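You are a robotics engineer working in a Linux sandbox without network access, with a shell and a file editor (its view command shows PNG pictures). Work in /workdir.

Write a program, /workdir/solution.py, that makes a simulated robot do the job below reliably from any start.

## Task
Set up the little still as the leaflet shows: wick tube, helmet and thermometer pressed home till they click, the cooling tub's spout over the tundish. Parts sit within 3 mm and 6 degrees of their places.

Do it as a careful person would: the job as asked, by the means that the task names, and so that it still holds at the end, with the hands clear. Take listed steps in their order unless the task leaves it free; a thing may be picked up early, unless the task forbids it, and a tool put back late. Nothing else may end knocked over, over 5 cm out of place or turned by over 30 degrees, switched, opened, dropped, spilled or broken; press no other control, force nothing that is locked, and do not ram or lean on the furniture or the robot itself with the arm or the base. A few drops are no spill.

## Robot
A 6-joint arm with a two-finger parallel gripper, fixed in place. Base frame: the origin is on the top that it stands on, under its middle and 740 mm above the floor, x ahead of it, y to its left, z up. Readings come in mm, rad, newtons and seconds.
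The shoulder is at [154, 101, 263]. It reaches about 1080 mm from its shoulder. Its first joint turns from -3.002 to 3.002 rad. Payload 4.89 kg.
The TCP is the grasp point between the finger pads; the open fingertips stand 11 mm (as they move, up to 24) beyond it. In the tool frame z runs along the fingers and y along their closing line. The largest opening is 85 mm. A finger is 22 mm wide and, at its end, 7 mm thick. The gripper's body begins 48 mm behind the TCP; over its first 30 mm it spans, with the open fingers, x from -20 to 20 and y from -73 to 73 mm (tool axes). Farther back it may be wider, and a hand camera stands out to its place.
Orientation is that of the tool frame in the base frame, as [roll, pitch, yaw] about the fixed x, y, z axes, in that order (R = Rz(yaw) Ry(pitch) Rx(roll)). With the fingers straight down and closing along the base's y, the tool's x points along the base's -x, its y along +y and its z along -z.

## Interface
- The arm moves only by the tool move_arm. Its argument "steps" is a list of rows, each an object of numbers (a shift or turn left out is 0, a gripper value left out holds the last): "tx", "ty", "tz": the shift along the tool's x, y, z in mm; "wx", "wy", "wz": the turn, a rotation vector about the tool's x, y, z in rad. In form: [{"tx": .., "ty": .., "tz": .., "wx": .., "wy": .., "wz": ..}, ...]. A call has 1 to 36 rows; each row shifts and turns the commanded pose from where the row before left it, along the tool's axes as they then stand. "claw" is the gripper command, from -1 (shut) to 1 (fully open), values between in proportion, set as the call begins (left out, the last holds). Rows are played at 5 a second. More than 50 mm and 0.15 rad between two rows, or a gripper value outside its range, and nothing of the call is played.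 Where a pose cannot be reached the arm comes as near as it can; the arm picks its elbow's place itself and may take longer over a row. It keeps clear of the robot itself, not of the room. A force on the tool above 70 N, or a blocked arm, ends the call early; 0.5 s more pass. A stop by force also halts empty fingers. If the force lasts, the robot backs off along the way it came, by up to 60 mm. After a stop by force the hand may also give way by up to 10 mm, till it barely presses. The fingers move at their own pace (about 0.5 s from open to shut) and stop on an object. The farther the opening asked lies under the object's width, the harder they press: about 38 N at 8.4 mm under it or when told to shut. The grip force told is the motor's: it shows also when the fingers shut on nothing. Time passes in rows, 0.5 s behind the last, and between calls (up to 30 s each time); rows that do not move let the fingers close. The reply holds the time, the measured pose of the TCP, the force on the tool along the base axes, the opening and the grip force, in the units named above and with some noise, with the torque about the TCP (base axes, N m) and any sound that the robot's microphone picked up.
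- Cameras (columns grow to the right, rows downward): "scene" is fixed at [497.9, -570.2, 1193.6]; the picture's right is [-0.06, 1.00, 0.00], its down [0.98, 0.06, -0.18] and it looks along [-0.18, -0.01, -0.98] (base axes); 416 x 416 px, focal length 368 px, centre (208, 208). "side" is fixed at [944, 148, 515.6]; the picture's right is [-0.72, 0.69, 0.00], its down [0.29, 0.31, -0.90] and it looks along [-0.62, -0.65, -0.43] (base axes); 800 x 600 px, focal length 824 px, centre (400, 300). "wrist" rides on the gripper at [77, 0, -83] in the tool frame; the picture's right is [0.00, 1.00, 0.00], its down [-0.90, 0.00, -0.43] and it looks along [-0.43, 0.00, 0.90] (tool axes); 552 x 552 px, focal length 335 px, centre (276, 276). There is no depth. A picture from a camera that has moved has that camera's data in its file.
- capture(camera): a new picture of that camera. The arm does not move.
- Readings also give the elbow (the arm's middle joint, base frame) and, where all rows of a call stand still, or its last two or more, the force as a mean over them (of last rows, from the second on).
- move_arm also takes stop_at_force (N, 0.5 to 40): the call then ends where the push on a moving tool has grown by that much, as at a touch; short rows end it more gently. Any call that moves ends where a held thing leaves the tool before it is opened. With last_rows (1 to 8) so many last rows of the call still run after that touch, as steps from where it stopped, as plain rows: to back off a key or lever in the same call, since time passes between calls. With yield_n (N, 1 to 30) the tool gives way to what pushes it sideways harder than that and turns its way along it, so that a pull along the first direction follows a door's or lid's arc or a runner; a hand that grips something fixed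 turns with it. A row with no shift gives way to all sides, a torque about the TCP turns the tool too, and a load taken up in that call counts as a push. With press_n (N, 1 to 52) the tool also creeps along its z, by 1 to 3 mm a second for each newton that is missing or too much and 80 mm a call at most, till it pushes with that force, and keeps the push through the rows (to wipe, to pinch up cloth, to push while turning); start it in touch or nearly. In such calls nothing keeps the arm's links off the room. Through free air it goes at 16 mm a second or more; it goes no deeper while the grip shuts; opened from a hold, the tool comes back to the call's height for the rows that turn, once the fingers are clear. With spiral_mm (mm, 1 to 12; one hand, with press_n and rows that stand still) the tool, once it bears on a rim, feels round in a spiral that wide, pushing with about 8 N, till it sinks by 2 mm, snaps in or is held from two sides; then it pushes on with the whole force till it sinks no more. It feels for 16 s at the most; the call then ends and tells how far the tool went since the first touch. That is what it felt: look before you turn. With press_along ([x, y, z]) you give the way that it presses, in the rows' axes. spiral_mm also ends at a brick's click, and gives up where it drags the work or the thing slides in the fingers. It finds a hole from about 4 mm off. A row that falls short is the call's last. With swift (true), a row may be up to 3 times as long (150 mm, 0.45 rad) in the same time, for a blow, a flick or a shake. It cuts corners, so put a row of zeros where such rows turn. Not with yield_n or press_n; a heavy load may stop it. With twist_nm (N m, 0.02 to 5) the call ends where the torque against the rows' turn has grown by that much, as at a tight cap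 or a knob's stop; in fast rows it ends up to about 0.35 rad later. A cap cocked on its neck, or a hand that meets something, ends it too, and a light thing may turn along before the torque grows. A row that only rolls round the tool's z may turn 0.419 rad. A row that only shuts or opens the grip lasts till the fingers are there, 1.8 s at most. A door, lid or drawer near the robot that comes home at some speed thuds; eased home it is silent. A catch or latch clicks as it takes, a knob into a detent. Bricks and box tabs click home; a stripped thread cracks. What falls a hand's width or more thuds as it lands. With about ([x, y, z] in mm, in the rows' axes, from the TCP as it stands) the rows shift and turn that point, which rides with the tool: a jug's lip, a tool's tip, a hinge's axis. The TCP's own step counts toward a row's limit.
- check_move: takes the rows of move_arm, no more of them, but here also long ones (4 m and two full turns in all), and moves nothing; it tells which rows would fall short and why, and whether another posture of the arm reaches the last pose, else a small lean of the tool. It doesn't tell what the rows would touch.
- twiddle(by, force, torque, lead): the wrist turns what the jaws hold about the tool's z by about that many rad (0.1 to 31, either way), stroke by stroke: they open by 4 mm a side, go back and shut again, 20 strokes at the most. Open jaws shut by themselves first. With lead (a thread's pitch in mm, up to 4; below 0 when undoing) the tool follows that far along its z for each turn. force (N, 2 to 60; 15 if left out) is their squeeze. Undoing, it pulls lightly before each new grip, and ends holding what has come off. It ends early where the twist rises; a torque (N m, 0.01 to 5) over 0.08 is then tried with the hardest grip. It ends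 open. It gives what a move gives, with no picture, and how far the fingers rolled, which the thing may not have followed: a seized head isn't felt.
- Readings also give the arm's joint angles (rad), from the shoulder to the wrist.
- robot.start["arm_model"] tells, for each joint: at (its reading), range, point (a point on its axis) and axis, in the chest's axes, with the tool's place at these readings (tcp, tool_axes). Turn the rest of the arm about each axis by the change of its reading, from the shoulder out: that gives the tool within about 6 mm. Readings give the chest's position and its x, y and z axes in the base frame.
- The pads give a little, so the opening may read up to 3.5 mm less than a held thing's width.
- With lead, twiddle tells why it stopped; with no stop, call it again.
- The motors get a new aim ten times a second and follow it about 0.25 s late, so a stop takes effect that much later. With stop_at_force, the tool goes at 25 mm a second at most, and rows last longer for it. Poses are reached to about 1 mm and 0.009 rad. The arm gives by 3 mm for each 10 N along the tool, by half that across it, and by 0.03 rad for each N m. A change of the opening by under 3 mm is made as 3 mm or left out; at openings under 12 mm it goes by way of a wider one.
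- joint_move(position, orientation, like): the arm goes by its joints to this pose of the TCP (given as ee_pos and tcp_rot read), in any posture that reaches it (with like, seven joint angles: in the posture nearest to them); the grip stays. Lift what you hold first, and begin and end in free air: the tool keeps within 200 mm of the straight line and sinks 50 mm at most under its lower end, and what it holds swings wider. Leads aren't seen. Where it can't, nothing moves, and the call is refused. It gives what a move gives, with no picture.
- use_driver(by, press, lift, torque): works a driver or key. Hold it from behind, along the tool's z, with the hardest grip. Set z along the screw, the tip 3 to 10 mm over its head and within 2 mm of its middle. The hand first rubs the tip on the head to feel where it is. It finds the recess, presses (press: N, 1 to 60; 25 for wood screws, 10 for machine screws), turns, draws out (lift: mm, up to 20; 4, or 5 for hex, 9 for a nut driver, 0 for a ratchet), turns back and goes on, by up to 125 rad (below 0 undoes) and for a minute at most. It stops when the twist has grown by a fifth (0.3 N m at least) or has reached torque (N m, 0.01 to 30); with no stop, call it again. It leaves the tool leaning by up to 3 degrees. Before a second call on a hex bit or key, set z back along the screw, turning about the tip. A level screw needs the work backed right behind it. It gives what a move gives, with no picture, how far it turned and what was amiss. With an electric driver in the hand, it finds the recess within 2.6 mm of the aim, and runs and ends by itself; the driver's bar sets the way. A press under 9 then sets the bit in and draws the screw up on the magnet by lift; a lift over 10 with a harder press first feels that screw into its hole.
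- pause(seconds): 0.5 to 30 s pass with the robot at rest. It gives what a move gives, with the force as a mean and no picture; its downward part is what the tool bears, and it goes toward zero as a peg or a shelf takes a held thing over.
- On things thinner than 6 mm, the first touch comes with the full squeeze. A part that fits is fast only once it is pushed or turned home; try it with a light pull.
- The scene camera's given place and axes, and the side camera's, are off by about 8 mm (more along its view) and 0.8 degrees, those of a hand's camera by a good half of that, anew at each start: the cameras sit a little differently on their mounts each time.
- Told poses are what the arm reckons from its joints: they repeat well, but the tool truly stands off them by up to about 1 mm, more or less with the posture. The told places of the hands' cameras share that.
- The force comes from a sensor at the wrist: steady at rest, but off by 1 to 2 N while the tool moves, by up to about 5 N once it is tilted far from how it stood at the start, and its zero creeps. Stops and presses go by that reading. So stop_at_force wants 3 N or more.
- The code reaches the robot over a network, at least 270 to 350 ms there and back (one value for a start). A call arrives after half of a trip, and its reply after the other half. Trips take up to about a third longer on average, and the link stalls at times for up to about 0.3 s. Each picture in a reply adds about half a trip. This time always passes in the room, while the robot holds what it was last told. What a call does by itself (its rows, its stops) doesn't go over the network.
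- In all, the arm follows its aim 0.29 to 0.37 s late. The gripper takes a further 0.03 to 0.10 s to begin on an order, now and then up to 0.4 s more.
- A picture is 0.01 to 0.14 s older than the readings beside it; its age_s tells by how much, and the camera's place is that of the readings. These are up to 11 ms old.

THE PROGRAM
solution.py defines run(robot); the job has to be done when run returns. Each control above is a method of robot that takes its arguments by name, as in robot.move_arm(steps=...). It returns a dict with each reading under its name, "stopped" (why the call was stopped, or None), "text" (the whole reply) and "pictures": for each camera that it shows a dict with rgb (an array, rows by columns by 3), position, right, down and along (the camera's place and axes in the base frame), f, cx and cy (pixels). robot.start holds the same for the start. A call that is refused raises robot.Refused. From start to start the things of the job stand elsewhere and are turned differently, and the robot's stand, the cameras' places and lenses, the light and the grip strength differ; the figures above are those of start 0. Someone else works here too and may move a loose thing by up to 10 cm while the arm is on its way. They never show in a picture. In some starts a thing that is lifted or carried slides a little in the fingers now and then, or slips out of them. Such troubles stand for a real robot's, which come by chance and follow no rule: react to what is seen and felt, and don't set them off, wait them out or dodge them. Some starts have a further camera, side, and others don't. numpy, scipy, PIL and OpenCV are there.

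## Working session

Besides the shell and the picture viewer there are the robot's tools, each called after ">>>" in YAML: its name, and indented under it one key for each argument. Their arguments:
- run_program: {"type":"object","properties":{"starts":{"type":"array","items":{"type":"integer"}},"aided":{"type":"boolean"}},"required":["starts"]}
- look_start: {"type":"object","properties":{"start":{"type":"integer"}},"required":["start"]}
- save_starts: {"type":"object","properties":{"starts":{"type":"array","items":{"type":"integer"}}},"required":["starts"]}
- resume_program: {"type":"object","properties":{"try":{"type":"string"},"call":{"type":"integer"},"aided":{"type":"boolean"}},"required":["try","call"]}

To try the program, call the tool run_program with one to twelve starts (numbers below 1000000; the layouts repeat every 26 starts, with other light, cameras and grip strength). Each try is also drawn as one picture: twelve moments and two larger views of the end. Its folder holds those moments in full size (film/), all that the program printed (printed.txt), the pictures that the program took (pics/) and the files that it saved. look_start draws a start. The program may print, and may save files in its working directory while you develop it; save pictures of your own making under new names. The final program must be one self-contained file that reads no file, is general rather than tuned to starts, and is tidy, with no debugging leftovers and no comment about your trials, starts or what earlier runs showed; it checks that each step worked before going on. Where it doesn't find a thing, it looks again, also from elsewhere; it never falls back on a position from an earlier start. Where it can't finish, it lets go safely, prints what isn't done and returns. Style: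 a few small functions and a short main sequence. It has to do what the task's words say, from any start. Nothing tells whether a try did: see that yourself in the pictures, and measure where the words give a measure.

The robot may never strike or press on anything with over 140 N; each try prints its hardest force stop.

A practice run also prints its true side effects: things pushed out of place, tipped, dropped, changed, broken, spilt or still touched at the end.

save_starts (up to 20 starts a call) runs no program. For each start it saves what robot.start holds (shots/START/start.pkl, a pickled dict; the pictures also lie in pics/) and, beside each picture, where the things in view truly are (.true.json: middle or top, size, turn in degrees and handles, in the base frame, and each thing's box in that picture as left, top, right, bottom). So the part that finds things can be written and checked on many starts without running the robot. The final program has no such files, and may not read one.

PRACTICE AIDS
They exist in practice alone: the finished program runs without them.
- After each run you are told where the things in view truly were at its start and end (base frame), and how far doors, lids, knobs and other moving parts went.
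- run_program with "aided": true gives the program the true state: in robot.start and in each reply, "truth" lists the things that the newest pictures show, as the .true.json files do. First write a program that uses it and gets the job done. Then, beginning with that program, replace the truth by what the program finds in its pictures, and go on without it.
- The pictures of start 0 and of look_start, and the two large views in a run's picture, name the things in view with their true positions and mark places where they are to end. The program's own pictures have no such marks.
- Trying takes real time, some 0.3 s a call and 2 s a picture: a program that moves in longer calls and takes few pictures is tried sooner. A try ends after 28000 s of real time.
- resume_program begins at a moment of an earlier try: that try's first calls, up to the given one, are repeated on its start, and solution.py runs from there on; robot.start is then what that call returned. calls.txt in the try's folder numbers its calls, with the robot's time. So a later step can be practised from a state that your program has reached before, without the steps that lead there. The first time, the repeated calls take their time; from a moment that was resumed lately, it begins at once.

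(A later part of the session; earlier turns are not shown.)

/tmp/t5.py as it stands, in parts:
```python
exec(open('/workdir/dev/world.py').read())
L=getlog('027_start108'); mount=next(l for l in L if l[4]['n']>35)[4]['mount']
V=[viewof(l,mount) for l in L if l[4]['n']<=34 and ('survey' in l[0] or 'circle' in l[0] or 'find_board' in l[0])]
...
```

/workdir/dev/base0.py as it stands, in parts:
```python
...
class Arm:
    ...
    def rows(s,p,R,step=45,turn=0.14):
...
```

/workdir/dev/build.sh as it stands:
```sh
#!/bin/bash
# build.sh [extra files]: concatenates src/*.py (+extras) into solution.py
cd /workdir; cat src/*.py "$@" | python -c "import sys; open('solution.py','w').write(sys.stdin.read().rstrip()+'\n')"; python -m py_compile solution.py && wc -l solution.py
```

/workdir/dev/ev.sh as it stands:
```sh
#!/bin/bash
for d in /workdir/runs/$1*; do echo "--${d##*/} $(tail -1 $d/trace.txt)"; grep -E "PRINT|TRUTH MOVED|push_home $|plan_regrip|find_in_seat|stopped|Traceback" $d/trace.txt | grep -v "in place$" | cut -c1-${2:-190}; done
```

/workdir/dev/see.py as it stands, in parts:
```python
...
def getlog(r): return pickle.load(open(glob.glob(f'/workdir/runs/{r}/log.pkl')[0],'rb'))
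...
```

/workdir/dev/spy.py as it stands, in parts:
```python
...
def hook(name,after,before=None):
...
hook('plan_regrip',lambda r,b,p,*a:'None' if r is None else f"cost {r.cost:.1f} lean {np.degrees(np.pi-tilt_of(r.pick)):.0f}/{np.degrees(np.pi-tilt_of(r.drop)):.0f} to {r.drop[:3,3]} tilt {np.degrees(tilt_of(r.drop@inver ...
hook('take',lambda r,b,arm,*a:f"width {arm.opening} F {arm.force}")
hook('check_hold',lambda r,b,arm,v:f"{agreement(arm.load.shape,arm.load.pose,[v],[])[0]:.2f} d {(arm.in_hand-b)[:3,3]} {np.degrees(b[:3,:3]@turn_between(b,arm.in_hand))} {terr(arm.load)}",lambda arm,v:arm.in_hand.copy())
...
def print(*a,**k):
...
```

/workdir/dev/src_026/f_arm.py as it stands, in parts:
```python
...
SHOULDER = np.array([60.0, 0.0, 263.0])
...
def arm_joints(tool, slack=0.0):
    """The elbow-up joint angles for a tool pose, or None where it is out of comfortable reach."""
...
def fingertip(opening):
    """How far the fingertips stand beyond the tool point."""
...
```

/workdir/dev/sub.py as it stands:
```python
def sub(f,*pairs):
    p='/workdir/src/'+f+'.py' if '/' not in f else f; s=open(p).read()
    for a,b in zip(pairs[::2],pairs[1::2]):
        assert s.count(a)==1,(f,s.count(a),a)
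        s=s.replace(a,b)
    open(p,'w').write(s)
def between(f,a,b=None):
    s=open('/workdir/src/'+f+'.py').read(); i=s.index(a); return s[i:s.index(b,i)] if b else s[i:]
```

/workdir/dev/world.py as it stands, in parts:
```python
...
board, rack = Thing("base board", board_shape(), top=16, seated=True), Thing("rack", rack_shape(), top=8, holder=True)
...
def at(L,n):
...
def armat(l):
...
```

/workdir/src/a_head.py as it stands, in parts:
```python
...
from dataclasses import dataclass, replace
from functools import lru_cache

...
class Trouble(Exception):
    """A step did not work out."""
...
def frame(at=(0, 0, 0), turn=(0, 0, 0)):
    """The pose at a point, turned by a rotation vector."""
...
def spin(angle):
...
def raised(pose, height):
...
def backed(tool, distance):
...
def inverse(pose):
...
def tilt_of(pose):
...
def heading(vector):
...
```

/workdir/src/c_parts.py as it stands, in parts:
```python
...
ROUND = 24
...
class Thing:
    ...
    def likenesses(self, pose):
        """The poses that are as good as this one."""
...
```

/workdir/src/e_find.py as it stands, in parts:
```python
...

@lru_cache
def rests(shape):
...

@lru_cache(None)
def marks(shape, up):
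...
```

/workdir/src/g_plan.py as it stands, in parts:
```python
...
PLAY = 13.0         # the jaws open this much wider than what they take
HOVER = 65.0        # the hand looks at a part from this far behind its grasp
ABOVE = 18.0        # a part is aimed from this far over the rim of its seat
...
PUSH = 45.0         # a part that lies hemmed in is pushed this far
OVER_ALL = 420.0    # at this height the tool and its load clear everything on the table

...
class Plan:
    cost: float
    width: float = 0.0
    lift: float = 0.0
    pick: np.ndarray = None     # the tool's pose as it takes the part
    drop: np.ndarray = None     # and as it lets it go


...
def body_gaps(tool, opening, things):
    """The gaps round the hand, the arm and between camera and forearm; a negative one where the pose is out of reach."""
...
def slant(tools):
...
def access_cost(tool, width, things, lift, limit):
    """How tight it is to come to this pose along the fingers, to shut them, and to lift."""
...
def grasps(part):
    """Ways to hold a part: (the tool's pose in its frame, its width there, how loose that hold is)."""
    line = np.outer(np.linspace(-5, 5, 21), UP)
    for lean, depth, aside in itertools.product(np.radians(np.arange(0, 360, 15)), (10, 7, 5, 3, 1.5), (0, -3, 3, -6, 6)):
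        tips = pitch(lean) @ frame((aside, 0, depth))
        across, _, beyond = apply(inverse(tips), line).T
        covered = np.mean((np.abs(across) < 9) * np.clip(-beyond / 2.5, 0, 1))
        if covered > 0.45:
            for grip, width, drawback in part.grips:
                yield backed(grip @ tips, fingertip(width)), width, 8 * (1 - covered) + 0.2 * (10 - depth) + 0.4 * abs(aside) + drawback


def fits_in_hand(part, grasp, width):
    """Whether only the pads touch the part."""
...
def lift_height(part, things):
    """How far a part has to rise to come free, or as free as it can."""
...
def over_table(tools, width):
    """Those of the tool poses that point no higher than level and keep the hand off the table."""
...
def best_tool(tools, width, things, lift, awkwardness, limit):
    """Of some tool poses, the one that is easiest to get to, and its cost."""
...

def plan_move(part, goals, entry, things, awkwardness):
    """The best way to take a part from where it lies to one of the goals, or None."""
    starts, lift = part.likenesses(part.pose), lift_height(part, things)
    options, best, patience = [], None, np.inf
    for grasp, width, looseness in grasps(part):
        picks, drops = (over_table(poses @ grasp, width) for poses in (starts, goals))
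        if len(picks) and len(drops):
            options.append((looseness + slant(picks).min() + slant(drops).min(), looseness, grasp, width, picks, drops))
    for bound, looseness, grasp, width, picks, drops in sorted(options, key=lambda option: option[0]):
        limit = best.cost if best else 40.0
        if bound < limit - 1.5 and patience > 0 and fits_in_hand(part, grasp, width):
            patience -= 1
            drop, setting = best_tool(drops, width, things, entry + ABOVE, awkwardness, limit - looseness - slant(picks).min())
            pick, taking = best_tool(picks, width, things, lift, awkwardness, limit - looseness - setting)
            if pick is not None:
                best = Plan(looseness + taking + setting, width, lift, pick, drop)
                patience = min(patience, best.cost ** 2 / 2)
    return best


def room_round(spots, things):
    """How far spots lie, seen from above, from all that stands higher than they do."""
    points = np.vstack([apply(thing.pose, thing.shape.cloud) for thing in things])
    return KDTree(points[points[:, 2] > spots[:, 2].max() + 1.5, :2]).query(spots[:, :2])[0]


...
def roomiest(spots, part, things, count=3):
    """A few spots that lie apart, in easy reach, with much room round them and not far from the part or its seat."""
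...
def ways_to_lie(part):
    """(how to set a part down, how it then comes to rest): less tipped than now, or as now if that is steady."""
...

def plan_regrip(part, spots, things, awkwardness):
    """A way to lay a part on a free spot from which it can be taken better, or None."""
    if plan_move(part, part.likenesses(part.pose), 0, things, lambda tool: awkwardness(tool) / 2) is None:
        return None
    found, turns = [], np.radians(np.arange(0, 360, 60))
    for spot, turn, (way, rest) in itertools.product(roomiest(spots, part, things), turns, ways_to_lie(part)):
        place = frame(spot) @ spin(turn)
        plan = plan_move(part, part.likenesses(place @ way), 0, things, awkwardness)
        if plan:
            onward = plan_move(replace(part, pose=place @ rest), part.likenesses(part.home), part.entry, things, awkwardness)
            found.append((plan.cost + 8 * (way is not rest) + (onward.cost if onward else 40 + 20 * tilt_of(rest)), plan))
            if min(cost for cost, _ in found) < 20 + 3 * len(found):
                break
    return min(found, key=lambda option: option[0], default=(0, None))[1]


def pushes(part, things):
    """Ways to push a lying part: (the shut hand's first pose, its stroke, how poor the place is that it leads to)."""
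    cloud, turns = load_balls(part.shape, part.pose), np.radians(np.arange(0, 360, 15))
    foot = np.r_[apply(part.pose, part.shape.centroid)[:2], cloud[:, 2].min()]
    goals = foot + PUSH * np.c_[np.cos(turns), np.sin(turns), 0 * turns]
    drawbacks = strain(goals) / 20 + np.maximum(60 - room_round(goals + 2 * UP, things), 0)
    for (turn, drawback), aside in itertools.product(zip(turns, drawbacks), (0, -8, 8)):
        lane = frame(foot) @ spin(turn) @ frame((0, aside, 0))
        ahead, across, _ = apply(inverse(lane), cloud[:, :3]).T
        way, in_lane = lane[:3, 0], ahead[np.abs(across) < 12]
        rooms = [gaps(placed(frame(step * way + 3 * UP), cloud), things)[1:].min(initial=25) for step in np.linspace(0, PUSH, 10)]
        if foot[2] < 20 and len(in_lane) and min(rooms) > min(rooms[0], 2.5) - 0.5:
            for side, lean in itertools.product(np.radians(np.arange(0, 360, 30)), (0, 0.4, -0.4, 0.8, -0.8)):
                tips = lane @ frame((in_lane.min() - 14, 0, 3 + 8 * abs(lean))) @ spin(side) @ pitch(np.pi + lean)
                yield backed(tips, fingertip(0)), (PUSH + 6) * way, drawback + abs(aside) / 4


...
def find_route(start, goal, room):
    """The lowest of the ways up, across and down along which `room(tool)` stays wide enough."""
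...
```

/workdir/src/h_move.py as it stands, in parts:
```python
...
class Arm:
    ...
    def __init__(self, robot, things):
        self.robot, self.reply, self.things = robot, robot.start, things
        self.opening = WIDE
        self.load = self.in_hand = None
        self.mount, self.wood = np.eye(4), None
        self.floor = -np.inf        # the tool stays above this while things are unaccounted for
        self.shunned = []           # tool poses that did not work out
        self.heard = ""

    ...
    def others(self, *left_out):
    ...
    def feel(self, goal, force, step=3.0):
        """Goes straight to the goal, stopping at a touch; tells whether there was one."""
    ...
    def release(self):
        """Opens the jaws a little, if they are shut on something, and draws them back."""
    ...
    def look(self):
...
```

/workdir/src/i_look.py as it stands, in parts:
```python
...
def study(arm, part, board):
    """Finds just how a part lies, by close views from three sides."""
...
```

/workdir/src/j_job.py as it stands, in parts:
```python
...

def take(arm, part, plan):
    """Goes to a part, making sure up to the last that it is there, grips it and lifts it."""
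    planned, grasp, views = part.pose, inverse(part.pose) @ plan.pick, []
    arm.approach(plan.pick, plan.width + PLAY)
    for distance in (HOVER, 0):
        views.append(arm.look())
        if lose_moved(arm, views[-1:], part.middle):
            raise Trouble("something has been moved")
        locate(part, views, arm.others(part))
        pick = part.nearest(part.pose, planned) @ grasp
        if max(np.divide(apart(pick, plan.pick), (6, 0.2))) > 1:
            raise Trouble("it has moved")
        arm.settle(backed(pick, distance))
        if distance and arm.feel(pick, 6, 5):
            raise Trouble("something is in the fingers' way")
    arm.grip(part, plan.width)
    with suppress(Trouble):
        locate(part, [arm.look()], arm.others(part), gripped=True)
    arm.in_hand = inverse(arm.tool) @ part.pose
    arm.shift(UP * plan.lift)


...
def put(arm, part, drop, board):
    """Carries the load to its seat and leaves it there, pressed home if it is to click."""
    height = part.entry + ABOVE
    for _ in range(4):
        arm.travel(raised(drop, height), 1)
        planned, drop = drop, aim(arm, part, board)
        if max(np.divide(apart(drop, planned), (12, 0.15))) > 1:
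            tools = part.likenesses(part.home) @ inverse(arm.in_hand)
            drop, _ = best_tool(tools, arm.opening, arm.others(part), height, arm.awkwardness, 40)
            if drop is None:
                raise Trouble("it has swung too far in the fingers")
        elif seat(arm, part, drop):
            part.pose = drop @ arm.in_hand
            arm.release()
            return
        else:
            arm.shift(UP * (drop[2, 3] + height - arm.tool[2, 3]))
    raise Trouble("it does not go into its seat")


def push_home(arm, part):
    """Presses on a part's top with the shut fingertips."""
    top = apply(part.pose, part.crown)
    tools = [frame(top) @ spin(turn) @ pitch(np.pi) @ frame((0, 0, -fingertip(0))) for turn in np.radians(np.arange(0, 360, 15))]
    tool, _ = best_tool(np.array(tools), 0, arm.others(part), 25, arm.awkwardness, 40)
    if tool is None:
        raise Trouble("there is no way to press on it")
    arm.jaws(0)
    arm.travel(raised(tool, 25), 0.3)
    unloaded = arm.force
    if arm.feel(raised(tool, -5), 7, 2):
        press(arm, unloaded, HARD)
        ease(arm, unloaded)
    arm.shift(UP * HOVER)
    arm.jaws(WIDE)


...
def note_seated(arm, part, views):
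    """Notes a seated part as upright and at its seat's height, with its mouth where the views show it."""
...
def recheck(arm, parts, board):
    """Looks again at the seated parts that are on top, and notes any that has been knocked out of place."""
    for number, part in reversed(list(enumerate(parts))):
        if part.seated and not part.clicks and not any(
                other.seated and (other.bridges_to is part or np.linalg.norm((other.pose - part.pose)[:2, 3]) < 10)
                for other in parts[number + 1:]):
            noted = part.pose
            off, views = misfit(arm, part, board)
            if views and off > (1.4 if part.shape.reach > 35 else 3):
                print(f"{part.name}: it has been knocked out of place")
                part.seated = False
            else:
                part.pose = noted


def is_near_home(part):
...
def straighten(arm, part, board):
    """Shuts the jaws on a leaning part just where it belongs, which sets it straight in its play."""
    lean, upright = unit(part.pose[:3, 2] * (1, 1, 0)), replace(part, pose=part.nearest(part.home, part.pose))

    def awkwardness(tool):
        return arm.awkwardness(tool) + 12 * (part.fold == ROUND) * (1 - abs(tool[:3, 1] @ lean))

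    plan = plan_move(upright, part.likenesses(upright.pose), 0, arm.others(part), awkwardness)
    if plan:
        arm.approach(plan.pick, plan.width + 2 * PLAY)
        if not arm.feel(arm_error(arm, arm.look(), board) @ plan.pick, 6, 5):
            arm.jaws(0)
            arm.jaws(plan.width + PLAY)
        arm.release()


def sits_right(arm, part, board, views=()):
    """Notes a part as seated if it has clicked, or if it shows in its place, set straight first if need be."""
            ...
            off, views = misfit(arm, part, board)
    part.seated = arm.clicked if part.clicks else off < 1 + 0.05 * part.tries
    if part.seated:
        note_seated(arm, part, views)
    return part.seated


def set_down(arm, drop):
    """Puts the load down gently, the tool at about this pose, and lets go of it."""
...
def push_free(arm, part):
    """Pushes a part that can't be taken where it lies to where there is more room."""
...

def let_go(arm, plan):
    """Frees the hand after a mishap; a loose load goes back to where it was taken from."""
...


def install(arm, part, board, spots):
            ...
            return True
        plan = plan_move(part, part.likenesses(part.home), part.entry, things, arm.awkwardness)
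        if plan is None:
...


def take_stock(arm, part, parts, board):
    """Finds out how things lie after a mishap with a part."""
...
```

```bash
cd /workdir; export OMP_NUM_THREADS=1 OPENBLAS_NUM_THREADS=1; sed 's/np.float64//g' /tmp/t5.txt | tail -n +5; pkill -f t5.py; cat > /tmp/t6.py <<'E'
exec(open('/workdir/dev/world.py').read())
import cProfile,pstats
L=getlog('027_start109'); n=134
l=at(L,max(x[4]['n'] for x in L if x[4]['n']<=n)); arm=armat(l); p=P['wick tube']; things=arm.others(p); del L
pr=cProfile.Profile(); pr.enable(); t0=time.time()
pl=plan_move(p,p.likenesses(p.pose),0,things,lambda t:arm.awkwardness(t)/2)
pr.disable(); print(pl and (pl.cost,pl.width,pl.lift,np.degrees(np.pi-tilt_of(pl.pick))),time.time()-t0)
pstats.Stats(pr).sort_stats('cumtime').print_stats(12)
E
timeout 500 python /tmp/t6.py | cut -c1-150 | grep -v '^$'
```

```text
(19.363556692077033, 19, 23, 29.999911103652696) 15.878821849822998
         6332234 function calls in 15.878 seconds
   Ordered by: cumulative time
   List reduced from 177 to 12 due to restriction <12>
   ncalls  tottime  percall  cumtime  percall filename:lineno(function)
        1    0.019    0.019   15.877   15.877 /workdir/src/g_plan.py:116(plan_move)
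     1566    0.033    0.000   13.760    0.009 /workdir/src/g_plan.py:109(best_tool)
     1566    0.016    0.000   13.204    0.008 /workdir/src/g_plan.py:51(cheapest)
     1829    0.006    0.000   13.161    0.007 /workdir/src/g_plan.py:113(<lambda>)
     1829    0.030    0.000   13.155    0.007 /workdir/src/g_plan.py:63(access_cost)
     3415    0.068    0.000   12.840    0.004 /workdir/src/g_plan.py:24(body_gaps)
     6849    2.275    0.000   10.752    0.002 /workdir/src/f_arm.py:92(gaps)
    40323    0.904    0.000    4.973    0.000 /workdir/src/b_model.py:101(distance)
    40323    2.108    0.000    2.108    0.000 {built-in method scipy.ndimage._nd_image.geometric_transform}
   184118    2.078    0.000    2.078    0.000 {method 'reduce' of 'numpy.ufunc' objects}
      783    0.032    0.000    1.845    0.002 /workdir/src/g_plan.py:86(fits_in_hand)
```

```bash
cd /workdir; export OMP_NUM_THREADS=1 OPENBLAS_NUM_THREADS=1; python - <<'E'
exec(open('dev/sub.py').read())
sub('g_plan', between('g_plan','def plan_move','def room_round'), '''def planner(part, things, awkwardness):
    """A function that gives the best way to take a part from where it lies to one of some goals, or None."""
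    starts, lift = part.likenesses(part.pose), lift_height(part, things)
    holds = [(grasp, width, looseness, over_table(starts @ grasp, width)) for grasp, width, looseness in grasps(part)]

    @cache
    def best_pick(number):
        grasp, width, _, picks = holds[number]
        return best_tool(picks, width, things, lift, awkwardness, WORST) if fits_in_hand(part, grasp, width) else (None, np.inf)

    def best_plan(goals, entry):
        options, best, patience = [], None, np.inf
        for number, (grasp, width, looseness, picks) in enumerate(holds):
            if len(picks) and len(drops := over_table(goals @ grasp, width)):
                options.append((looseness + slant(picks).min() + slant(drops).min(), number, width, looseness, drops))
        for bound, number, width, looseness, drops in sorted(options, key=lambda option: option[0]):
            limit = best.cost if best else WORST
            if bound < limit - 1.5 and patience > 0 and best_pick(number)[0] is not None:
                patience -= 1
                pick, taking = best_pick(number)
                drop, setting = best_tool(drops, width, things, entry + ABOVE, awkwardness, limit - looseness - taking)
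                if drop is not None:
                    best = Plan(looseness + taking + setting, width, lift, pick, drop)
                    patience = min(patience, best.cost ** 2 / 2)
        return best

    return best_plan


def plan_move(part, things, awkwardness):
    """The best way to take a part to its seat, or None."""
    return planner(part, things, awkwardness)(part.likenesses(part.home), part.entry)


''',
between('g_plan','def plan_regrip','def pushes'), '''def plan_regrip(part, spots, things, awkwardness):
    """A way to lay a part on a free spot from which it can be taken better, or None."""
    found, turns, best_plan = [], np.radians(np.arange(0, 360, 60)), planner(part, things, awkwardness)
    for spot, turn, (way, rest) in itertools.product(roomiest(spots, part, things), turns, ways_to_lie(part)):
        place = frame(spot) @ spin(turn)
        if plan := best_plan(part.likenesses(place @ way), 0):
            onward = plan_move(replace(part, pose=place @ rest), things, awkwardness)
            found.append((plan.cost + 8 * (way is not rest) + (onward.cost if onward else WORST + 20 * tilt_of(rest)), plan))
            if min(cost for cost, _ in found) < 20 + 3 * len(found) or len(found) == 16:
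                break
    return min(found, key=lambda option: option[0], default=(0, None))[1]


''',
'''OVER_ALL = 420.0 ''','''WORST = 40.0        # a way of handling a part that costs more than this is not tried
OVER_ALL = 420.0 ''',
'''            for grip, width, drawback in part.grips:
                yield backed(grip @ tips, fingertip(width)), width, 8 * (1 - covered) + 0.2 * (10 - depth) + 0.4 * abs(aside) + drawback
''','''            looseness = 8 * (1 - covered) + 0.2 * (10 - depth) + 0.4 * abs(aside)
            for grip, width, drawback in part.grips:
                if lean == 0 or part.fold < ROUND or abs(grip[2, 1]) < 0.5:
                    yield backed(grip @ tips, fingertip(width)), width, looseness + drawback
''')
sub('a_head','from functools import lru_cache','from functools import cache')
import re,glob
for f in glob.glob('src/*.py'):
    s=open(f).read(); open(f,'w').write(s.replace('@lru_cache(None)','@cache').replace('@lru_cache','@cache'))
sub('j_job','plan_move(upright, part.likenesses(upright.pose), 0, arm.others(part), awkwardness)','planner(upright, arm.others(part), awkwardness)(part.likenesses(upright.pose), 0)',
'plan_move(part, part.likenesses(part.home), part.entry, things, arm.awkwardness)','plan_move(part, things, arm.awkwardness)',
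'height, arm.awkwardness, 40)','height, arm.awkwardness, WORST)','25, arm.awkwardness, 40)','25, arm.awkwardness, WORST)')
s=open('/tmp/t5.py').read(); i=s.index("L=getlog('027_start108')"); j=s.index("L=getlog('027_start109')"); open('/tmp/t5.py','w').write(s[:i]+s[j:])
E
grep -n "hand_balls(\|hand_corners(" src/*.py | cut -c1-140
cat > /tmp/t7.py <<'E'
exec(open('/workdir/dev/world.py').read())
for r in ('027_start112','027_start128'):
  L=getlog(r); l=next(l for l in L if l[0].startswith('burner')); at(L,l[4]['n']); arm=armat(l); del L; out=[]
  for p in parts:
    t0=time.time(); pl=plan_move(p,arm.others(p),arm.awkwardness); out.append(f"{p.name[:5]} {pl and round(pl.cost,1)} {time.time()-t0:.0f}s"); p.pose=p.home
  print(r,' | '.join(out),flush=True)
E
(python -u /tmp/t5.py > /tmp/t5.txt 2>&1 &); timeout 500 python /tmp/t7.py; for r in 112 128; do grep plan_move runs/027_start$r/trace.txt | awk '{printf "%s %s | ", $4, ($NF ~ /s$/ ? $NF : "")}'; echo; done; sleep 200; sed 's/np.float64//g' /tmp/t5.txt
```

```text
src/d_view.py:105:        for corners in hand_corners(opening, 6):
src/f_arm.py:62:def hand_corners(opening, boxes=8):
src/f_arm.py:70:def hand_balls(opening):
src/g_plan.py:32:    return np.r_[gaps(placed(tool, hand_balls(round(opening))), things), gaps(links, things), to_forearm.min()]
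src/g_plan.py:92:        balls = placed(pose, hand_balls(round(opening)))
src/g_plan.py:108:    corners = hand_corners(round(width)).reshape(-1, 3)
027_start112 burne 5.0 5s | wick  8.4 15s | trive 0.2 1s | boile 0.8 0s | sieve 3.7 1s | helme 0.8 0s | flask 3.2 1s | tundi 14.7 2s | tub 1.2 1s | worm 10.7 4s | swan  2.7 1s | therm 8.7 4s
027_start128 burne 5.0 8s | wick  8.5 31s | trive 2.6 2s | boile 0.7 0s | sieve 3.7 2s | helme 3.9 0s | flask 3.2 2s | tundi 2.0 1s | tub 1.2 1s | worm 10.7 3s | swan  2.0 1s | therm 4.7 2s
5.1  | 8.4 16s | 0.3  | 0.8  | 3.7  | 0.8  | 3.3  | 15.9 38s | 1.2  | 11.4  | 5.3  | 3.5  | 8.8  | 
5.1  | 8.6 15s | 2.6  | 0.8  | 3.7  | 3.9  | 3.3  | 2.0  | 1.8  | 9.4  | 1.8  | 4.4  | 
134 [ 273.1 -171.    16.3] (19.2, 19, 30.0, array([ 444.6, -156.9,   27.2])) 43
  push [-13.2 -49.3   0. ] 23.0 5
183 [ 236.8 -172.5   16.4] (20.3, 19, 45.0, array([ 392.1, -294.8,   30.7])) 35
  push [25.5 44.2  0. ] 46.0 29
924 [ 233.3 -186.5   15.9] None 3
  push [36.1 36.1  0. ] 46.0 28
```

```bash
cd /workdir; cat > dev/lint.py <<'E'
# lint.py file : undefined globals, unused top-level names, long lines
import ast,sys,builtins,symtable
src=open(sys.argv[1]).read(); top=symtable.symtable(src,'s','exec')
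defined={s.get_name() for s in top.get_symbols() if s.is_assigned() or s.is_imported() or s.is_namespace()}
used=set()
def walk(t):
    for s in t.get_symbols():
        if s.is_referenced() and (s.is_global() or t is top): used.add(s.get_name())
        if t is not top and t.get_type()=='function' and s.is_local() and not s.is_referenced() and s.get_name() not in('_','self','.0') and not any(s.get_name() in [x.get_name() for x in c.get_symbols()] for c in t.get_children()): print('unused local',t.get_name(),s.get_name())
    for c in t.get_children(): walk(c)
walk(top)
print('undefined',used-defined-set(dir(builtins))); print('unused',defined-used-{'run'})
tree=ast.parse(src); attrs={n.attr for n in ast.walk(tree) if isinstance(n,ast.Attribute) and isinstance(n.ctx,ast.Load)}
print('unused attrs',{n.attr for n in ast.walk(tree) if isinstance(n,ast.Attribute) and isinstance(n.ctx,ast.Store)}-attrs,{f.name for c in tree.body if isinstance(c,ast.ClassDef) for f in c.body if isinstance(f,ast.FunctionDef) and not f.name.startswith('__')}-attrs)
print('lines >120:',sum(len(l)>120 for l in src.split('\n')),'max',max(map(len,src.split('\n'))))
print('long functions',[(n.name,n.end_lineno-n.lineno+1) for n in ast.walk(tree) if isinstance(n,ast.FunctionDef) and n.end_lineno-n.lineno>21])
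E
dev/build.sh; python dev/lint.py solution.py; dev/build.sh dev/spy.py; cp -r src dev/src_028
```

```text
2054 solution.py
unused local slab outline
unused local threefold radius
unused local likenesses pose
unused local paint_map shades
unused local edge_pairs shape
unused local edge_pairs pose
unused local edge_pairs others
unused local edge_pairs count
unused local edge_pairs span
unused local misses move
unused local marks aside
unused local guesses places
unused local misses move
unused local misses seat
unused local turned views
unused local turned others
unused local combed turns
unused local combed shifts
unused local hand_balls step
unused local access_cost tool
unused local access_cost opening
unused local lift_height part
unused local lift_height things
unused local best_tool awkwardness
unused local planner starts
unused local plan_push awkwardness
unused local lambda s
unused local strides way
unused local stairs poses
unused local others left_out
unused local calibrate_on spans
unused local in_dispute has_rival
unused local lose_moved spot
unused local lose_moved is_gone
unused local search board
unused local check_hold pads
unused local check_hold widest
unused local push_home top
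undefined set()
unused set()
unused attrs set() set()
lines >120: 39 max 139
long functions [('planner', 27), ('check_hold', 23), ('install', 28)]
2149 solution.py
```

>>> run_program:
  starts: [113,109,108,124]
  aided: true

```text
start 113: the program ran to its end; ended at 570 s after 207 calls; force stops 0; side effects: none; picture: runs/028_start113/film.png
truly, at the start (base frame, mm): spirit burner middle [446.0, -915.0, 16.0], turned -81.0 degrees; iron trivet middle [352.0, -933.0, 35.0], turned -91.0 degrees; copper boiler middle [322.0, -740.0, 36.0], turned -152.0 degrees; mash sieve middle [462.0, -522.0, 16.0], turned 142.0 degrees; sample flask middle [483.0, -434.0, 22.0], turned -70.0 degrees; enamel tundish middle [419.0, -86.0, 16.0], turned -172.0 degrees; cooling tub middle [486.0, -244.0, 34.0], turned 125.0 degrees; copper worm middle [368.0, -304.0, 42.0], turned 101.0 degrees; swan neck pipe middle [229.0, -201.0, 53.0], turned 90.0 degrees; brass wick tube middle [428.0, -320.0, 10.0], turned -69.0 degrees; copper helmet middle [452.0, -700.0, 35.0], turned -66.0 degrees; still thermometer middle [162.0, -473.0, 12.0], turned -169.0 degrees
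truly, at the end (base frame, mm): spirit burner middle [431.0, -980.0, 16.0], turned -85.0 degrees; iron trivet middle [352.0, -933.0, 35.0], turned -91.0 degrees; copper boiler middle [322.0, -740.0, 36.0], turned -152.0 degrees; mash sieve middle [462.0, -522.0, 16.0], turned 142.0 degrees; sample flask middle [483.0, -434.0, 22.0], turned -70.0 degrees; enamel tundish middle [419.0, -86.0, 16.0], turned -172.0 degrees; cooling tub middle [486.0, -244.0, 34.0], turned 125.0 degrees; copper worm middle [368.0, -304.0, 42.0], turned 101.0 degrees; swan neck pipe middle [229.0, -201.0, 53.0], turned 90.0 degrees; copper helmet middle [452.0, -700.0, 35.0], turned -66.0 degrees; still thermometer middle [162.0, -473.0, 12.0], turned -169.0 degrees
burner: something has been moved
burner: there is no way to take hold of it
burner: there is no way to take hold of it
burner: there is no way to take hold of it
burner: there is no way to take hold of it
burner: there is no way to take hold of it
burner: there is no way to take hold of it
burner: there is no way to take hold of it
burner: there is no way to take hold of it
burner: there is no way to take hold of it
burner: there is no way to take hold of it
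burner: there is no way to take hold of it
Stopped, as the burner could not be put in place. Not done: burner, wick tube, trivet, boiler, sieve, helmet, flask, tundish, tub, worm, swan neck, thermometer.

start 109: the program ran to its end; ended at 1123 s after 529 calls; force stops 0; side effects: none; picture: runs/028_start109/film.png
truly, at the start (base frame, mm): spirit burner middle [499.0, -637.0, 16.0], turned 137.0 degrees; iron trivet middle [330.0, -906.0, 35.0], turned -65.0 degrees; copper boiler middle [209.0, -725.0, 36.0], turned 151.0 degrees; mash sieve middle [370.0, -794.0, 16.0], turned -175.0 degrees; sample flask middle [450.0, -508.0, 22.0], turned 151.0 degrees; enamel tundish middle [168.0, -346.0, 16.0], turned -136.0 degrees; cooling tub middle [463.0, -276.0, 34.0], turned -142.0 degrees; copper worm middle [415.0, -45.0, 42.0], turned -148.0 degrees; swan neck pipe middle [229.0, -201.0, 53.0], turned 90.0 degrees; brass wick tube middle [313.0, -118.0, 18.0], turned -72.0 degrees; copper helmet middle [458.0, -918.0, 35.0], turned 138.0 degrees; still thermometer middle [461.0, -366.0, 12.0], turned 7.0 degrees
truly, at the end (base frame, mm): spirit burner middle [290.0, -580.0, 32.0], turned 121.0 degrees; iron trivet middle [290.0, -580.0, 51.0], turned -150.0 degrees; copper boiler middle [290.0, -579.0, 116.0], turned 150.0 degrees; mash sieve middle [290.0, -579.0, 149.0], turned -175.0 degrees; sample flask middle [350.0, -420.0, 38.0], turned 106.0 degrees; enamel tundish middle [350.0, -420.0, 62.0], turned -136.0 degrees; cooling tub middle [307.0, -419.0, 126.0], turned 90.0 degrees; copper worm middle [290.0, -418.0, 138.0], turned 166.0 degrees; swan neck pipe middle [290.0, -500.0, 206.0], turned 90.0 degrees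; brass wick tube middle [290.0, -580.0, 52.0], turned -102.0 degrees; copper helmet middle [290.0, -579.0, 177.0], turned 136.0 degrees; still thermometer middle [289.0, -579.0, 252.0], turned -24.0 degrees

start 108: the program ran to its end; ended at 1399 s after 603 calls; force stops 0; side effects: none; picture: runs/028_start108/film.png
truly, at the start (base frame, mm): spirit burner middle [487.0, -757.0, 16.0], turned 10.0 degrees; iron trivet middle [375.0, -822.0, 35.0], turned -11.0 degrees; copper boiler middle [234.0, -859.0, 36.0], turned -73.0 degrees; mash sieve middle [407.0, -480.0, 16.0], turned 111.0 degrees; sample flask middle [456.0, -267.0, 22.0], turned -1.0 degrees; enamel tundish middle [433.0, -368.0, 16.0], turned -139.0 degrees; cooling tub middle [407.0, -39.0, 34.0], turned 154.0 degrees; copper worm middle [360.0, -303.0, 20.0], turned -171.0 degrees; swan neck pipe middle [229.0, -201.0, 53.0], turned 90.0 degrees; brass wick tube middle [480.0, -537.0, 10.0], turned 96.0 degrees; copper helmet middle [469.0, -609.0, 35.0], turned -14.0 degrees; still thermometer middle [382.0, -277.0, 9.0], turned -163.0 degrees
truly, at the end (base frame, mm): spirit burner middle [290.0, -580.0, 32.0], turned -4.0 degrees; iron trivet middle [290.0, -580.0, 51.0], turned -150.0 degrees; copper boiler middle [290.0, -581.0, 116.0], turned -72.0 degrees; mash sieve middle [290.0, -581.0, 149.0], turned 142.0 degrees; sample flask middle [350.0, -420.0, 38.0], turned -45.0 degrees; enamel tundish middle [350.0, -420.0, 62.0], turned -124.0 degrees; cooling tub middle [306.0, -420.0, 126.0], turned 88.0 degrees; copper worm middle [290.0, -420.0, 138.0], turned -12.0 degrees; swan neck pipe middle [290.0, -501.0, 206.0], turned 90.0 degrees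; brass wick tube middle [290.0, -580.0, 52.0], turned 97.0 degrees; copper helmet middle [290.0, -581.0, 177.0], turned -23.0 degrees; still thermometer middle [291.0, -581.0, 252.0], turned 88.0 degrees
worm: it slipped out of the fingers

start 124: the program ran to its end; ended at 1140 s after 540 calls; force stops 0; side effects: none; picture: runs/028_start124/film.png
truly, at the start (base frame, mm): spirit burner middle [474.0, -729.0, 16.0], turned -64.0 degrees; iron trivet middle [268.0, -921.0, 35.0], turned -119.0 degrees; copper boiler middle [269.0, -752.0, 36.0], turned -153.0 degrees; mash sieve middle [500.0, -596.0, 16.0], turned 101.0 degrees; sample flask middle [481.0, -502.0, 22.0], turned 158.0 degrees; enamel tundish middle [118.0, -462.0, 16.0], turned -122.0 degrees; cooling tub middle [461.0, -230.0, 34.0], turned -100.0 degrees; copper worm middle [358.0, -326.0, 42.0], turned 60.0 degrees; swan neck pipe middle [230.0, -200.0, 53.0], turned 90.0 degrees; brass wick tube middle [189.0, -543.0, 10.0], turned -44.0 degrees; copper helmet middle [403.0, -867.0, 35.0], turned 19.0 degrees; still thermometer middle [400.0, -91.0, 12.0], turned 57.0 degrees
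truly, at the end (base frame, mm): spirit burner middle [290.0, -578.0, 32.0], turned -77.0 degrees; iron trivet middle [290.0, -579.0, 51.0], turned -150.0 degrees; copper boiler middle [290.0, -578.0, 116.0], turned -136.0 degrees; mash sieve middle [290.0, -577.0, 149.0], turned 104.0 degrees; sample flask middle [349.0, -419.0, 38.0], turned 113.0 degrees; enamel tundish middle [349.0, -419.0, 62.0], turned -62.0 degrees; cooling tub middle [306.0, -418.0, 126.0], turned 90.0 degrees; copper worm middle [289.0, -418.0, 138.0], turned 47.0 degrees; swan neck pipe middle [290.0, -499.0, 206.0], turned 90.0 degrees; brass wick tube middle [290.0, -578.0, 52.0], turned 1.0 degrees; copper helmet middle [290.0, -578.0, 177.0], turned 7.0 degrees; still thermometer middle [290.0, -579.0, 252.0], turned 11.0 degrees
```

```bash
cd /workdir; export OMP_NUM_THREADS=1 OPENBLAS_NUM_THREADS=1; dev/ev.sh 028 150 | grep -v "take hold" | grep -v "plan_regrip None"; grep -hE "in_dispute|straighten|misfit worm" runs/028_start1{08,09,24}/trace.txt | cut -c1-140; cat > /tmp/t6.py <<'E'
exec(open('/workdir/dev/world.py').read())
L=getlog('028_start113'); l=at(L,L[-1][4]['n']); arm=armat(l); p=P['burner']; del L
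print(p.middle,np.hypot(*(p.middle-SHOULDER)[:2]))
for name in (None,'trivet','leaflet','ALL'):
    things=[t for t in arm.others(p) if t.name!=name and name!='ALL']
    t0=time.time(); pl=planner(p,things or [stand],arm.awkwardness)(p.likenesses(frame((400,-300,0))) if name=='ALL' else p.likenesses(frame((600,-200,0))),0)
    print(name,pl and (round(pl.cost,1),pl.width,np.degrees(np.pi-tilt_of(pl.pick)).round(),arm_joints(pl.pick)*10),round(time.time()-t0),flush=True)
E
timeout 500 python /tmp/t6.py > /tmp/o.txt 2>&1; sed 's/np.float64//g' /tmp/o.txt
```

```text
--028_start108 #603 END 1398.7 263.898365598
#433 PRINT worm: it slipped out of the fingers
#437    TRUTH MOVED worm [289.0, -419.0, 222.0] [291.0, -422.0, 138.0] 5
#442   find_in_seat worm err [-0.8 -1.5 -0.6] tilt 5.3/5 17s
--028_start109 #529 END 1122.4 223.546464897
--028_start113 #207 END 569.6 235.043443316
#49    TRUTH MOVED burner [446.0, -915.0, 16.0] [431.0, -980.0, 16.0] 0
#49 PRINT burner: something has been moved
#201 PRINT Stopped, as the burner could not be put in place. Not done: burner, wick tube, trivet, boiler, sieve, helmet, flask, tundish, tub, worm, sw
--028_start124 #540 END 1139.8 174.325284431
#34   in_dispute ['thermometer']
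#471   misfit worm 1.24 score 0.36 crown [ 0.9 -3.6 -0. ] err [-1.1  0.4  0.1] tilt 4.2/5
#479   straighten 
#483   misfit worm 2.18 score 0.36 crown [-5.6  3.3 -0.2] err [ 0.  -1.5 -0. ] tilt 4.3/4
#491   straighten 
#495   misfit worm 0.21 score 0.32 crown [-0.4  0.   0.1] err [ 0.2 -1.3  0.1] tilt 0.8/0
#435   misfit worm 0.21 score 0.41 crown [0.5 0.4 0.4] err [ 0.5 -0.2  0.4] tilt 0.5/0
#434   misfit worm 2.08 score 0.41 crown [5.8 2.4 0. ] err [-1.   0.1  0.2] tilt 5.0/5
#442   straighten 
#446   misfit worm 0.19 score 0.36 crown [-0.6  0.   0.1] err [-0.7  0.7  0.1] tilt 0.6/0
[ 430.5 -980.    15.5] 1047.7434476812718
None None 1
trivet None 1
leaflet None 1
ALL (11.1, 44, 45.0, array([-14.4,  15.8,   3.1,  25.6,  11.2,  26.4])) 1
```

```bash
cd /workdir; export OMP_NUM_THREADS=1 OPENBLAS_NUM_THREADS=1; cat > /tmp/t6.py <<'E'
exec(open('/workdir/dev/world.py').read())
L=getlog('028_start113'); l=at(L,L[-1][4]['n']); arm=armat(l); p=P['burner']; del L
things=arm.others(p); n=0; rows=[]
for grasp,width,loose in grasps(p):
    if not fits_in_hand(p,grasp,width): continue
    for tool in over_table(p.likenesses(p.pose)@grasp,width):
        if arm_joints(tool) is None: continue
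        n+=1; bl={}
        for pose,gap in [(tool,57),(backed(tool,35),57),(backed(tool,65),57),(raised(tool,14),44)]:
            for t in things:
                g=body_gaps(pose,gap,[t])
                if g.min()<1: bl[t.name if len(g)>3 and min(g[0],g[-1])>1 else 'self/table/reach']=g.min().round()
        rows.append((len(bl),round(np.degrees(np.pi-tilt_of(tool))),round(np.degrees(heading(tool[:3,2]))),round(float(arm.awkwardness(tool)),1),round(loose,1),bl))
        if n>400: break
print(n)
import collections
print(collections.Counter((r[1],r[2],tuple(r[5])) for r in rows).most_common(30))
E
timeout 500 python /tmp/t6.py > /tmp/o.txt 2>&1; sed 's/np.float64//g' /tmp/o.txt | cut -c1-1800
```

```text
95
[((45, -60, ('trivet', 'boiler')), 19), ((45, -45, ('trivet', 'boiler')), 19), ((45, -45, ('self/table/reach', 'trivet')), 10), ((60, -45, ('wick tube', 'trivet', 'boiler', 'self/table/reach', 'helmet', 'worm', 'thermometer', 'base board', 'rack', 'leaflet', 'wall', 'stand')), 10), ((45, -75, ('self/table/reach', 'trivet', 'boiler')), 9), ((45, -60, ('self/table/reach', 'trivet', 'boiler')), 9), ((45, -90, ('self/table/reach', 'trivet', 'boiler')), 5), ((45, -90, ('self/table/reach', 'trivet')), 4), ((60, -45, ('wick tube', 'trivet', 'boiler', 'sieve', 'helmet', 'self/table/reach', 'worm', 'swan neck', 'thermometer', 'base board', 'rack', 'leaflet', 'wall', 'stand')), 2), ((60, -45, ('wick tube', 'trivet', 'boiler', 'sieve', 'helmet', 'self/table/reach', 'worm', 'thermometer', 'base board', 'rack', 'leaflet', 'wall', 'stand')), 2), ((60, -45, ('trivet', 'boiler', 'leaflet')), 2), ((45, -75, ('self/table/reach', 'trivet')), 1), ((45, -60, ('self/table/reach', 'trivet')), 1), ((45, -90, ('trivet', 'boiler', 'helmet')), 1), ((45, -75, ('trivet', 'boiler')), 1)]
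```

```bash
cd /workdir; export OMP_NUM_THREADS=1 OPENBLAS_NUM_THREADS=1; python - <<'E'
exec(open('dev/sub.py').read())
sub('g_plan','def pushes(','''def plan_clearing(part, loose, spots, things, awkwardness):
    """A way to move aside one of the loose parts that keep the hand from a part, or None."""
    def hinders(other):
        with_it, without = (access_cost(wanted.pick, wanted.width, near, wanted.lift, np.inf) for near in ([other], []))
        return with_it > without + 2

    fixed = [thing for thing in things if thing not in loose]
    wanted = planner(part, fixed, awkwardness)(part.likenesses(part.pose), 0)
    for other in filter(hinders, loose if wanted else ()):
        aside = [not hinders(replace(other, pose=frame(spot - other.middle * (1, 1, 0)) @ other.pose)) for spot in spots]
        if plan := plan_regrip(other, spots[aside], [thing for thing in (part, *things) if thing is not other], awkwardness):
            return plan
    return None


def pushes(''',
'''    cost: float
    width: float = 0.0
    lift: float = 0.0
    pick: np.ndarray = None     # the tool's pose as it takes the part
    drop: np.ndarray = None     # and as it lets it go
''','''    part: Thing
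    cost: float
    width: float
    lift: float
    pick: np.ndarray    # the tool's pose as it takes the part
    drop: np.ndarray    # and as it lets it go
''','Plan(looseness + taking + setting','Plan(part, looseness + taking + setting')
sub('h_move','''        self.load = self.in_hand = None
''','''        self.load = self.in_hand = self.plan = None
''')
sub('j_job','''def take(arm, part, plan):
    """Goes to a part, making sure up to the last that it is there, grips it and lifts it."""
''','''def take(arm, plan):
    """Goes to a part, making sure up to the last that it is there, grips it and lifts it."""
    arm.plan, part = plan, plan.part
''',
between('j_job','def let_go','def take_stock'),'''def rearrange(arm, part, board, spots):
    """Makes a part easier to take: lays it elsewhere, moves a neighbour aside, or pushes it free."""
    things, neighbours = arm.others(part), [other for other in arm.loose if other is not part and not arm.missing]
    plan = (plan_regrip(part, spots, things, arm.awkwardness)
            or plan_clearing(part, neighbours, spots, things, arm.awkwardness))
    if plan is None:
        push_free(arm, part)
    else:
        take(arm, plan)
        set_down(arm, plan.drop)
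        if plan.part is not part:
            study(arm, plan.part, board)


def move_home(arm, plan, board):
    """Takes a part to its seat and makes sure that it sits right."""
    take(arm, plan)
    put(arm, plan.part, plan.drop, board)
    if plan.part.clicks and not arm.clicked:
        push_home(arm, plan.part)
    if not sits_right(arm, plan.part, board, [arm.look()]):
        raise Trouble("it does not sit right")


def let_go(arm):
    """Frees the hand after a mishap; a loose load goes back to where it was taken from."""
    with suppress(Trouble):
        if arm.load and not arm.clicked:
            set_down(arm, arm.plan.pick)
            return
    with suppress(Trouble):
        if arm.load:
            arm.feel(raised(arm.tool, -arm.tool[2, 3]), 6)
        arm.release()


def install(arm, part, board, spots):
    """One try at putting a part in its place, or at making that possible; tells whether it went well."""
    arm.plan, arm.heard = None, ""
    try:
        if is_near_home(part) and sits_right(arm, part, board):
            return True
        if plan := plan_move(part, arm.others(part), arm.awkwardness):
            move_home(arm, plan, board)
        else:
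            rearrange(arm, part, board, spots)
        return True
    except Trouble as trouble:
        print(f"{part.name}: {trouble}")
        arm.shunned += [arm.plan.pick, arm.plan.drop] if arm.plan else []
        let_go(arm)
        if part.clicks and arm.clicked and part.pose is not None:
            note_seated(arm, part, [])
        return part.seated


''',
'''    part.seated = arm.clicked if part.clicks else off < 1 + 0.05 * part.tries
    if part.seated:
''','''    part.seated = False
    if arm.clicked if part.clicks else off < 1 + 0.05 * part.tries:
''')
sub('/workdir/dev/spy.py',"hook('take',","hook('plan_clearing',lambda r,b,*a:r and f'{r.part.name} cost {r.cost:.1f} to {r.drop[:3,3]}')\nhook('take',")
E
cat > /tmp/t6.py <<'E'
exec(open('/workdir/dev/world.py').read())
L=getlog('028_start113'); l=at(L,L[-1][4]['n']); arm=armat(l); p=P['burner']; del L
places=[q.middle*(1,1,0) for q in parts]+[board.pose[:3,3]]
spots = np.array([a + share * (b - a) for a, b in itertools.permutations(places, 2) for share in (0, 0.25, 0.5)])
for k in range(5):
    things=arm.others(p); t0=time.time()
    pl=plan_move(p,things,arm.awkwardness)
    if pl: print('direct',pl.cost); break
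    pl=plan_regrip(p,spots,things,arm.awkwardness) or plan_clearing(p,[o for o in arm.loose if o is not p],spots,things,arm.awkwardness)
    if not pl: print('none'); break
    arm.opening=pl.width+PLAY; ok=find_route(arm.tool,backed(pl.pick,HOVER),arm.room) is not None
    pl.part.pose=pl.drop@inverse(pl.pick)@pl.part.pose; print(pl.part.name,round(pl.cost,1),pl.part.middle,ok,round(time.time()-t0),flush=True)
E
timeout 500 python /tmp/t6.py > /tmp/o.txt 2>&1; sed 's/np.float64//g' /tmp/o.txt | cut -c1-1800
```

```text
trivet 2.1 [ 429.8 -814.9   35. ] True 8
boiler 1.1 [ 389.8 -191.4   36. ] True 7
direct 15.500011506439645
```

```bash
cd /workdir; dev/build.sh; python dev/lint.py solution.py | grep -v "unused local"; dev/build.sh dev/spy.py; cp -r src dev/src_029
```

```text
2085 solution.py
undefined set()
unused set()
unused attrs set() set()
lines >120: 41 max 139
long functions [('planner', 27), ('check_hold', 23)]
2181 solution.py
```

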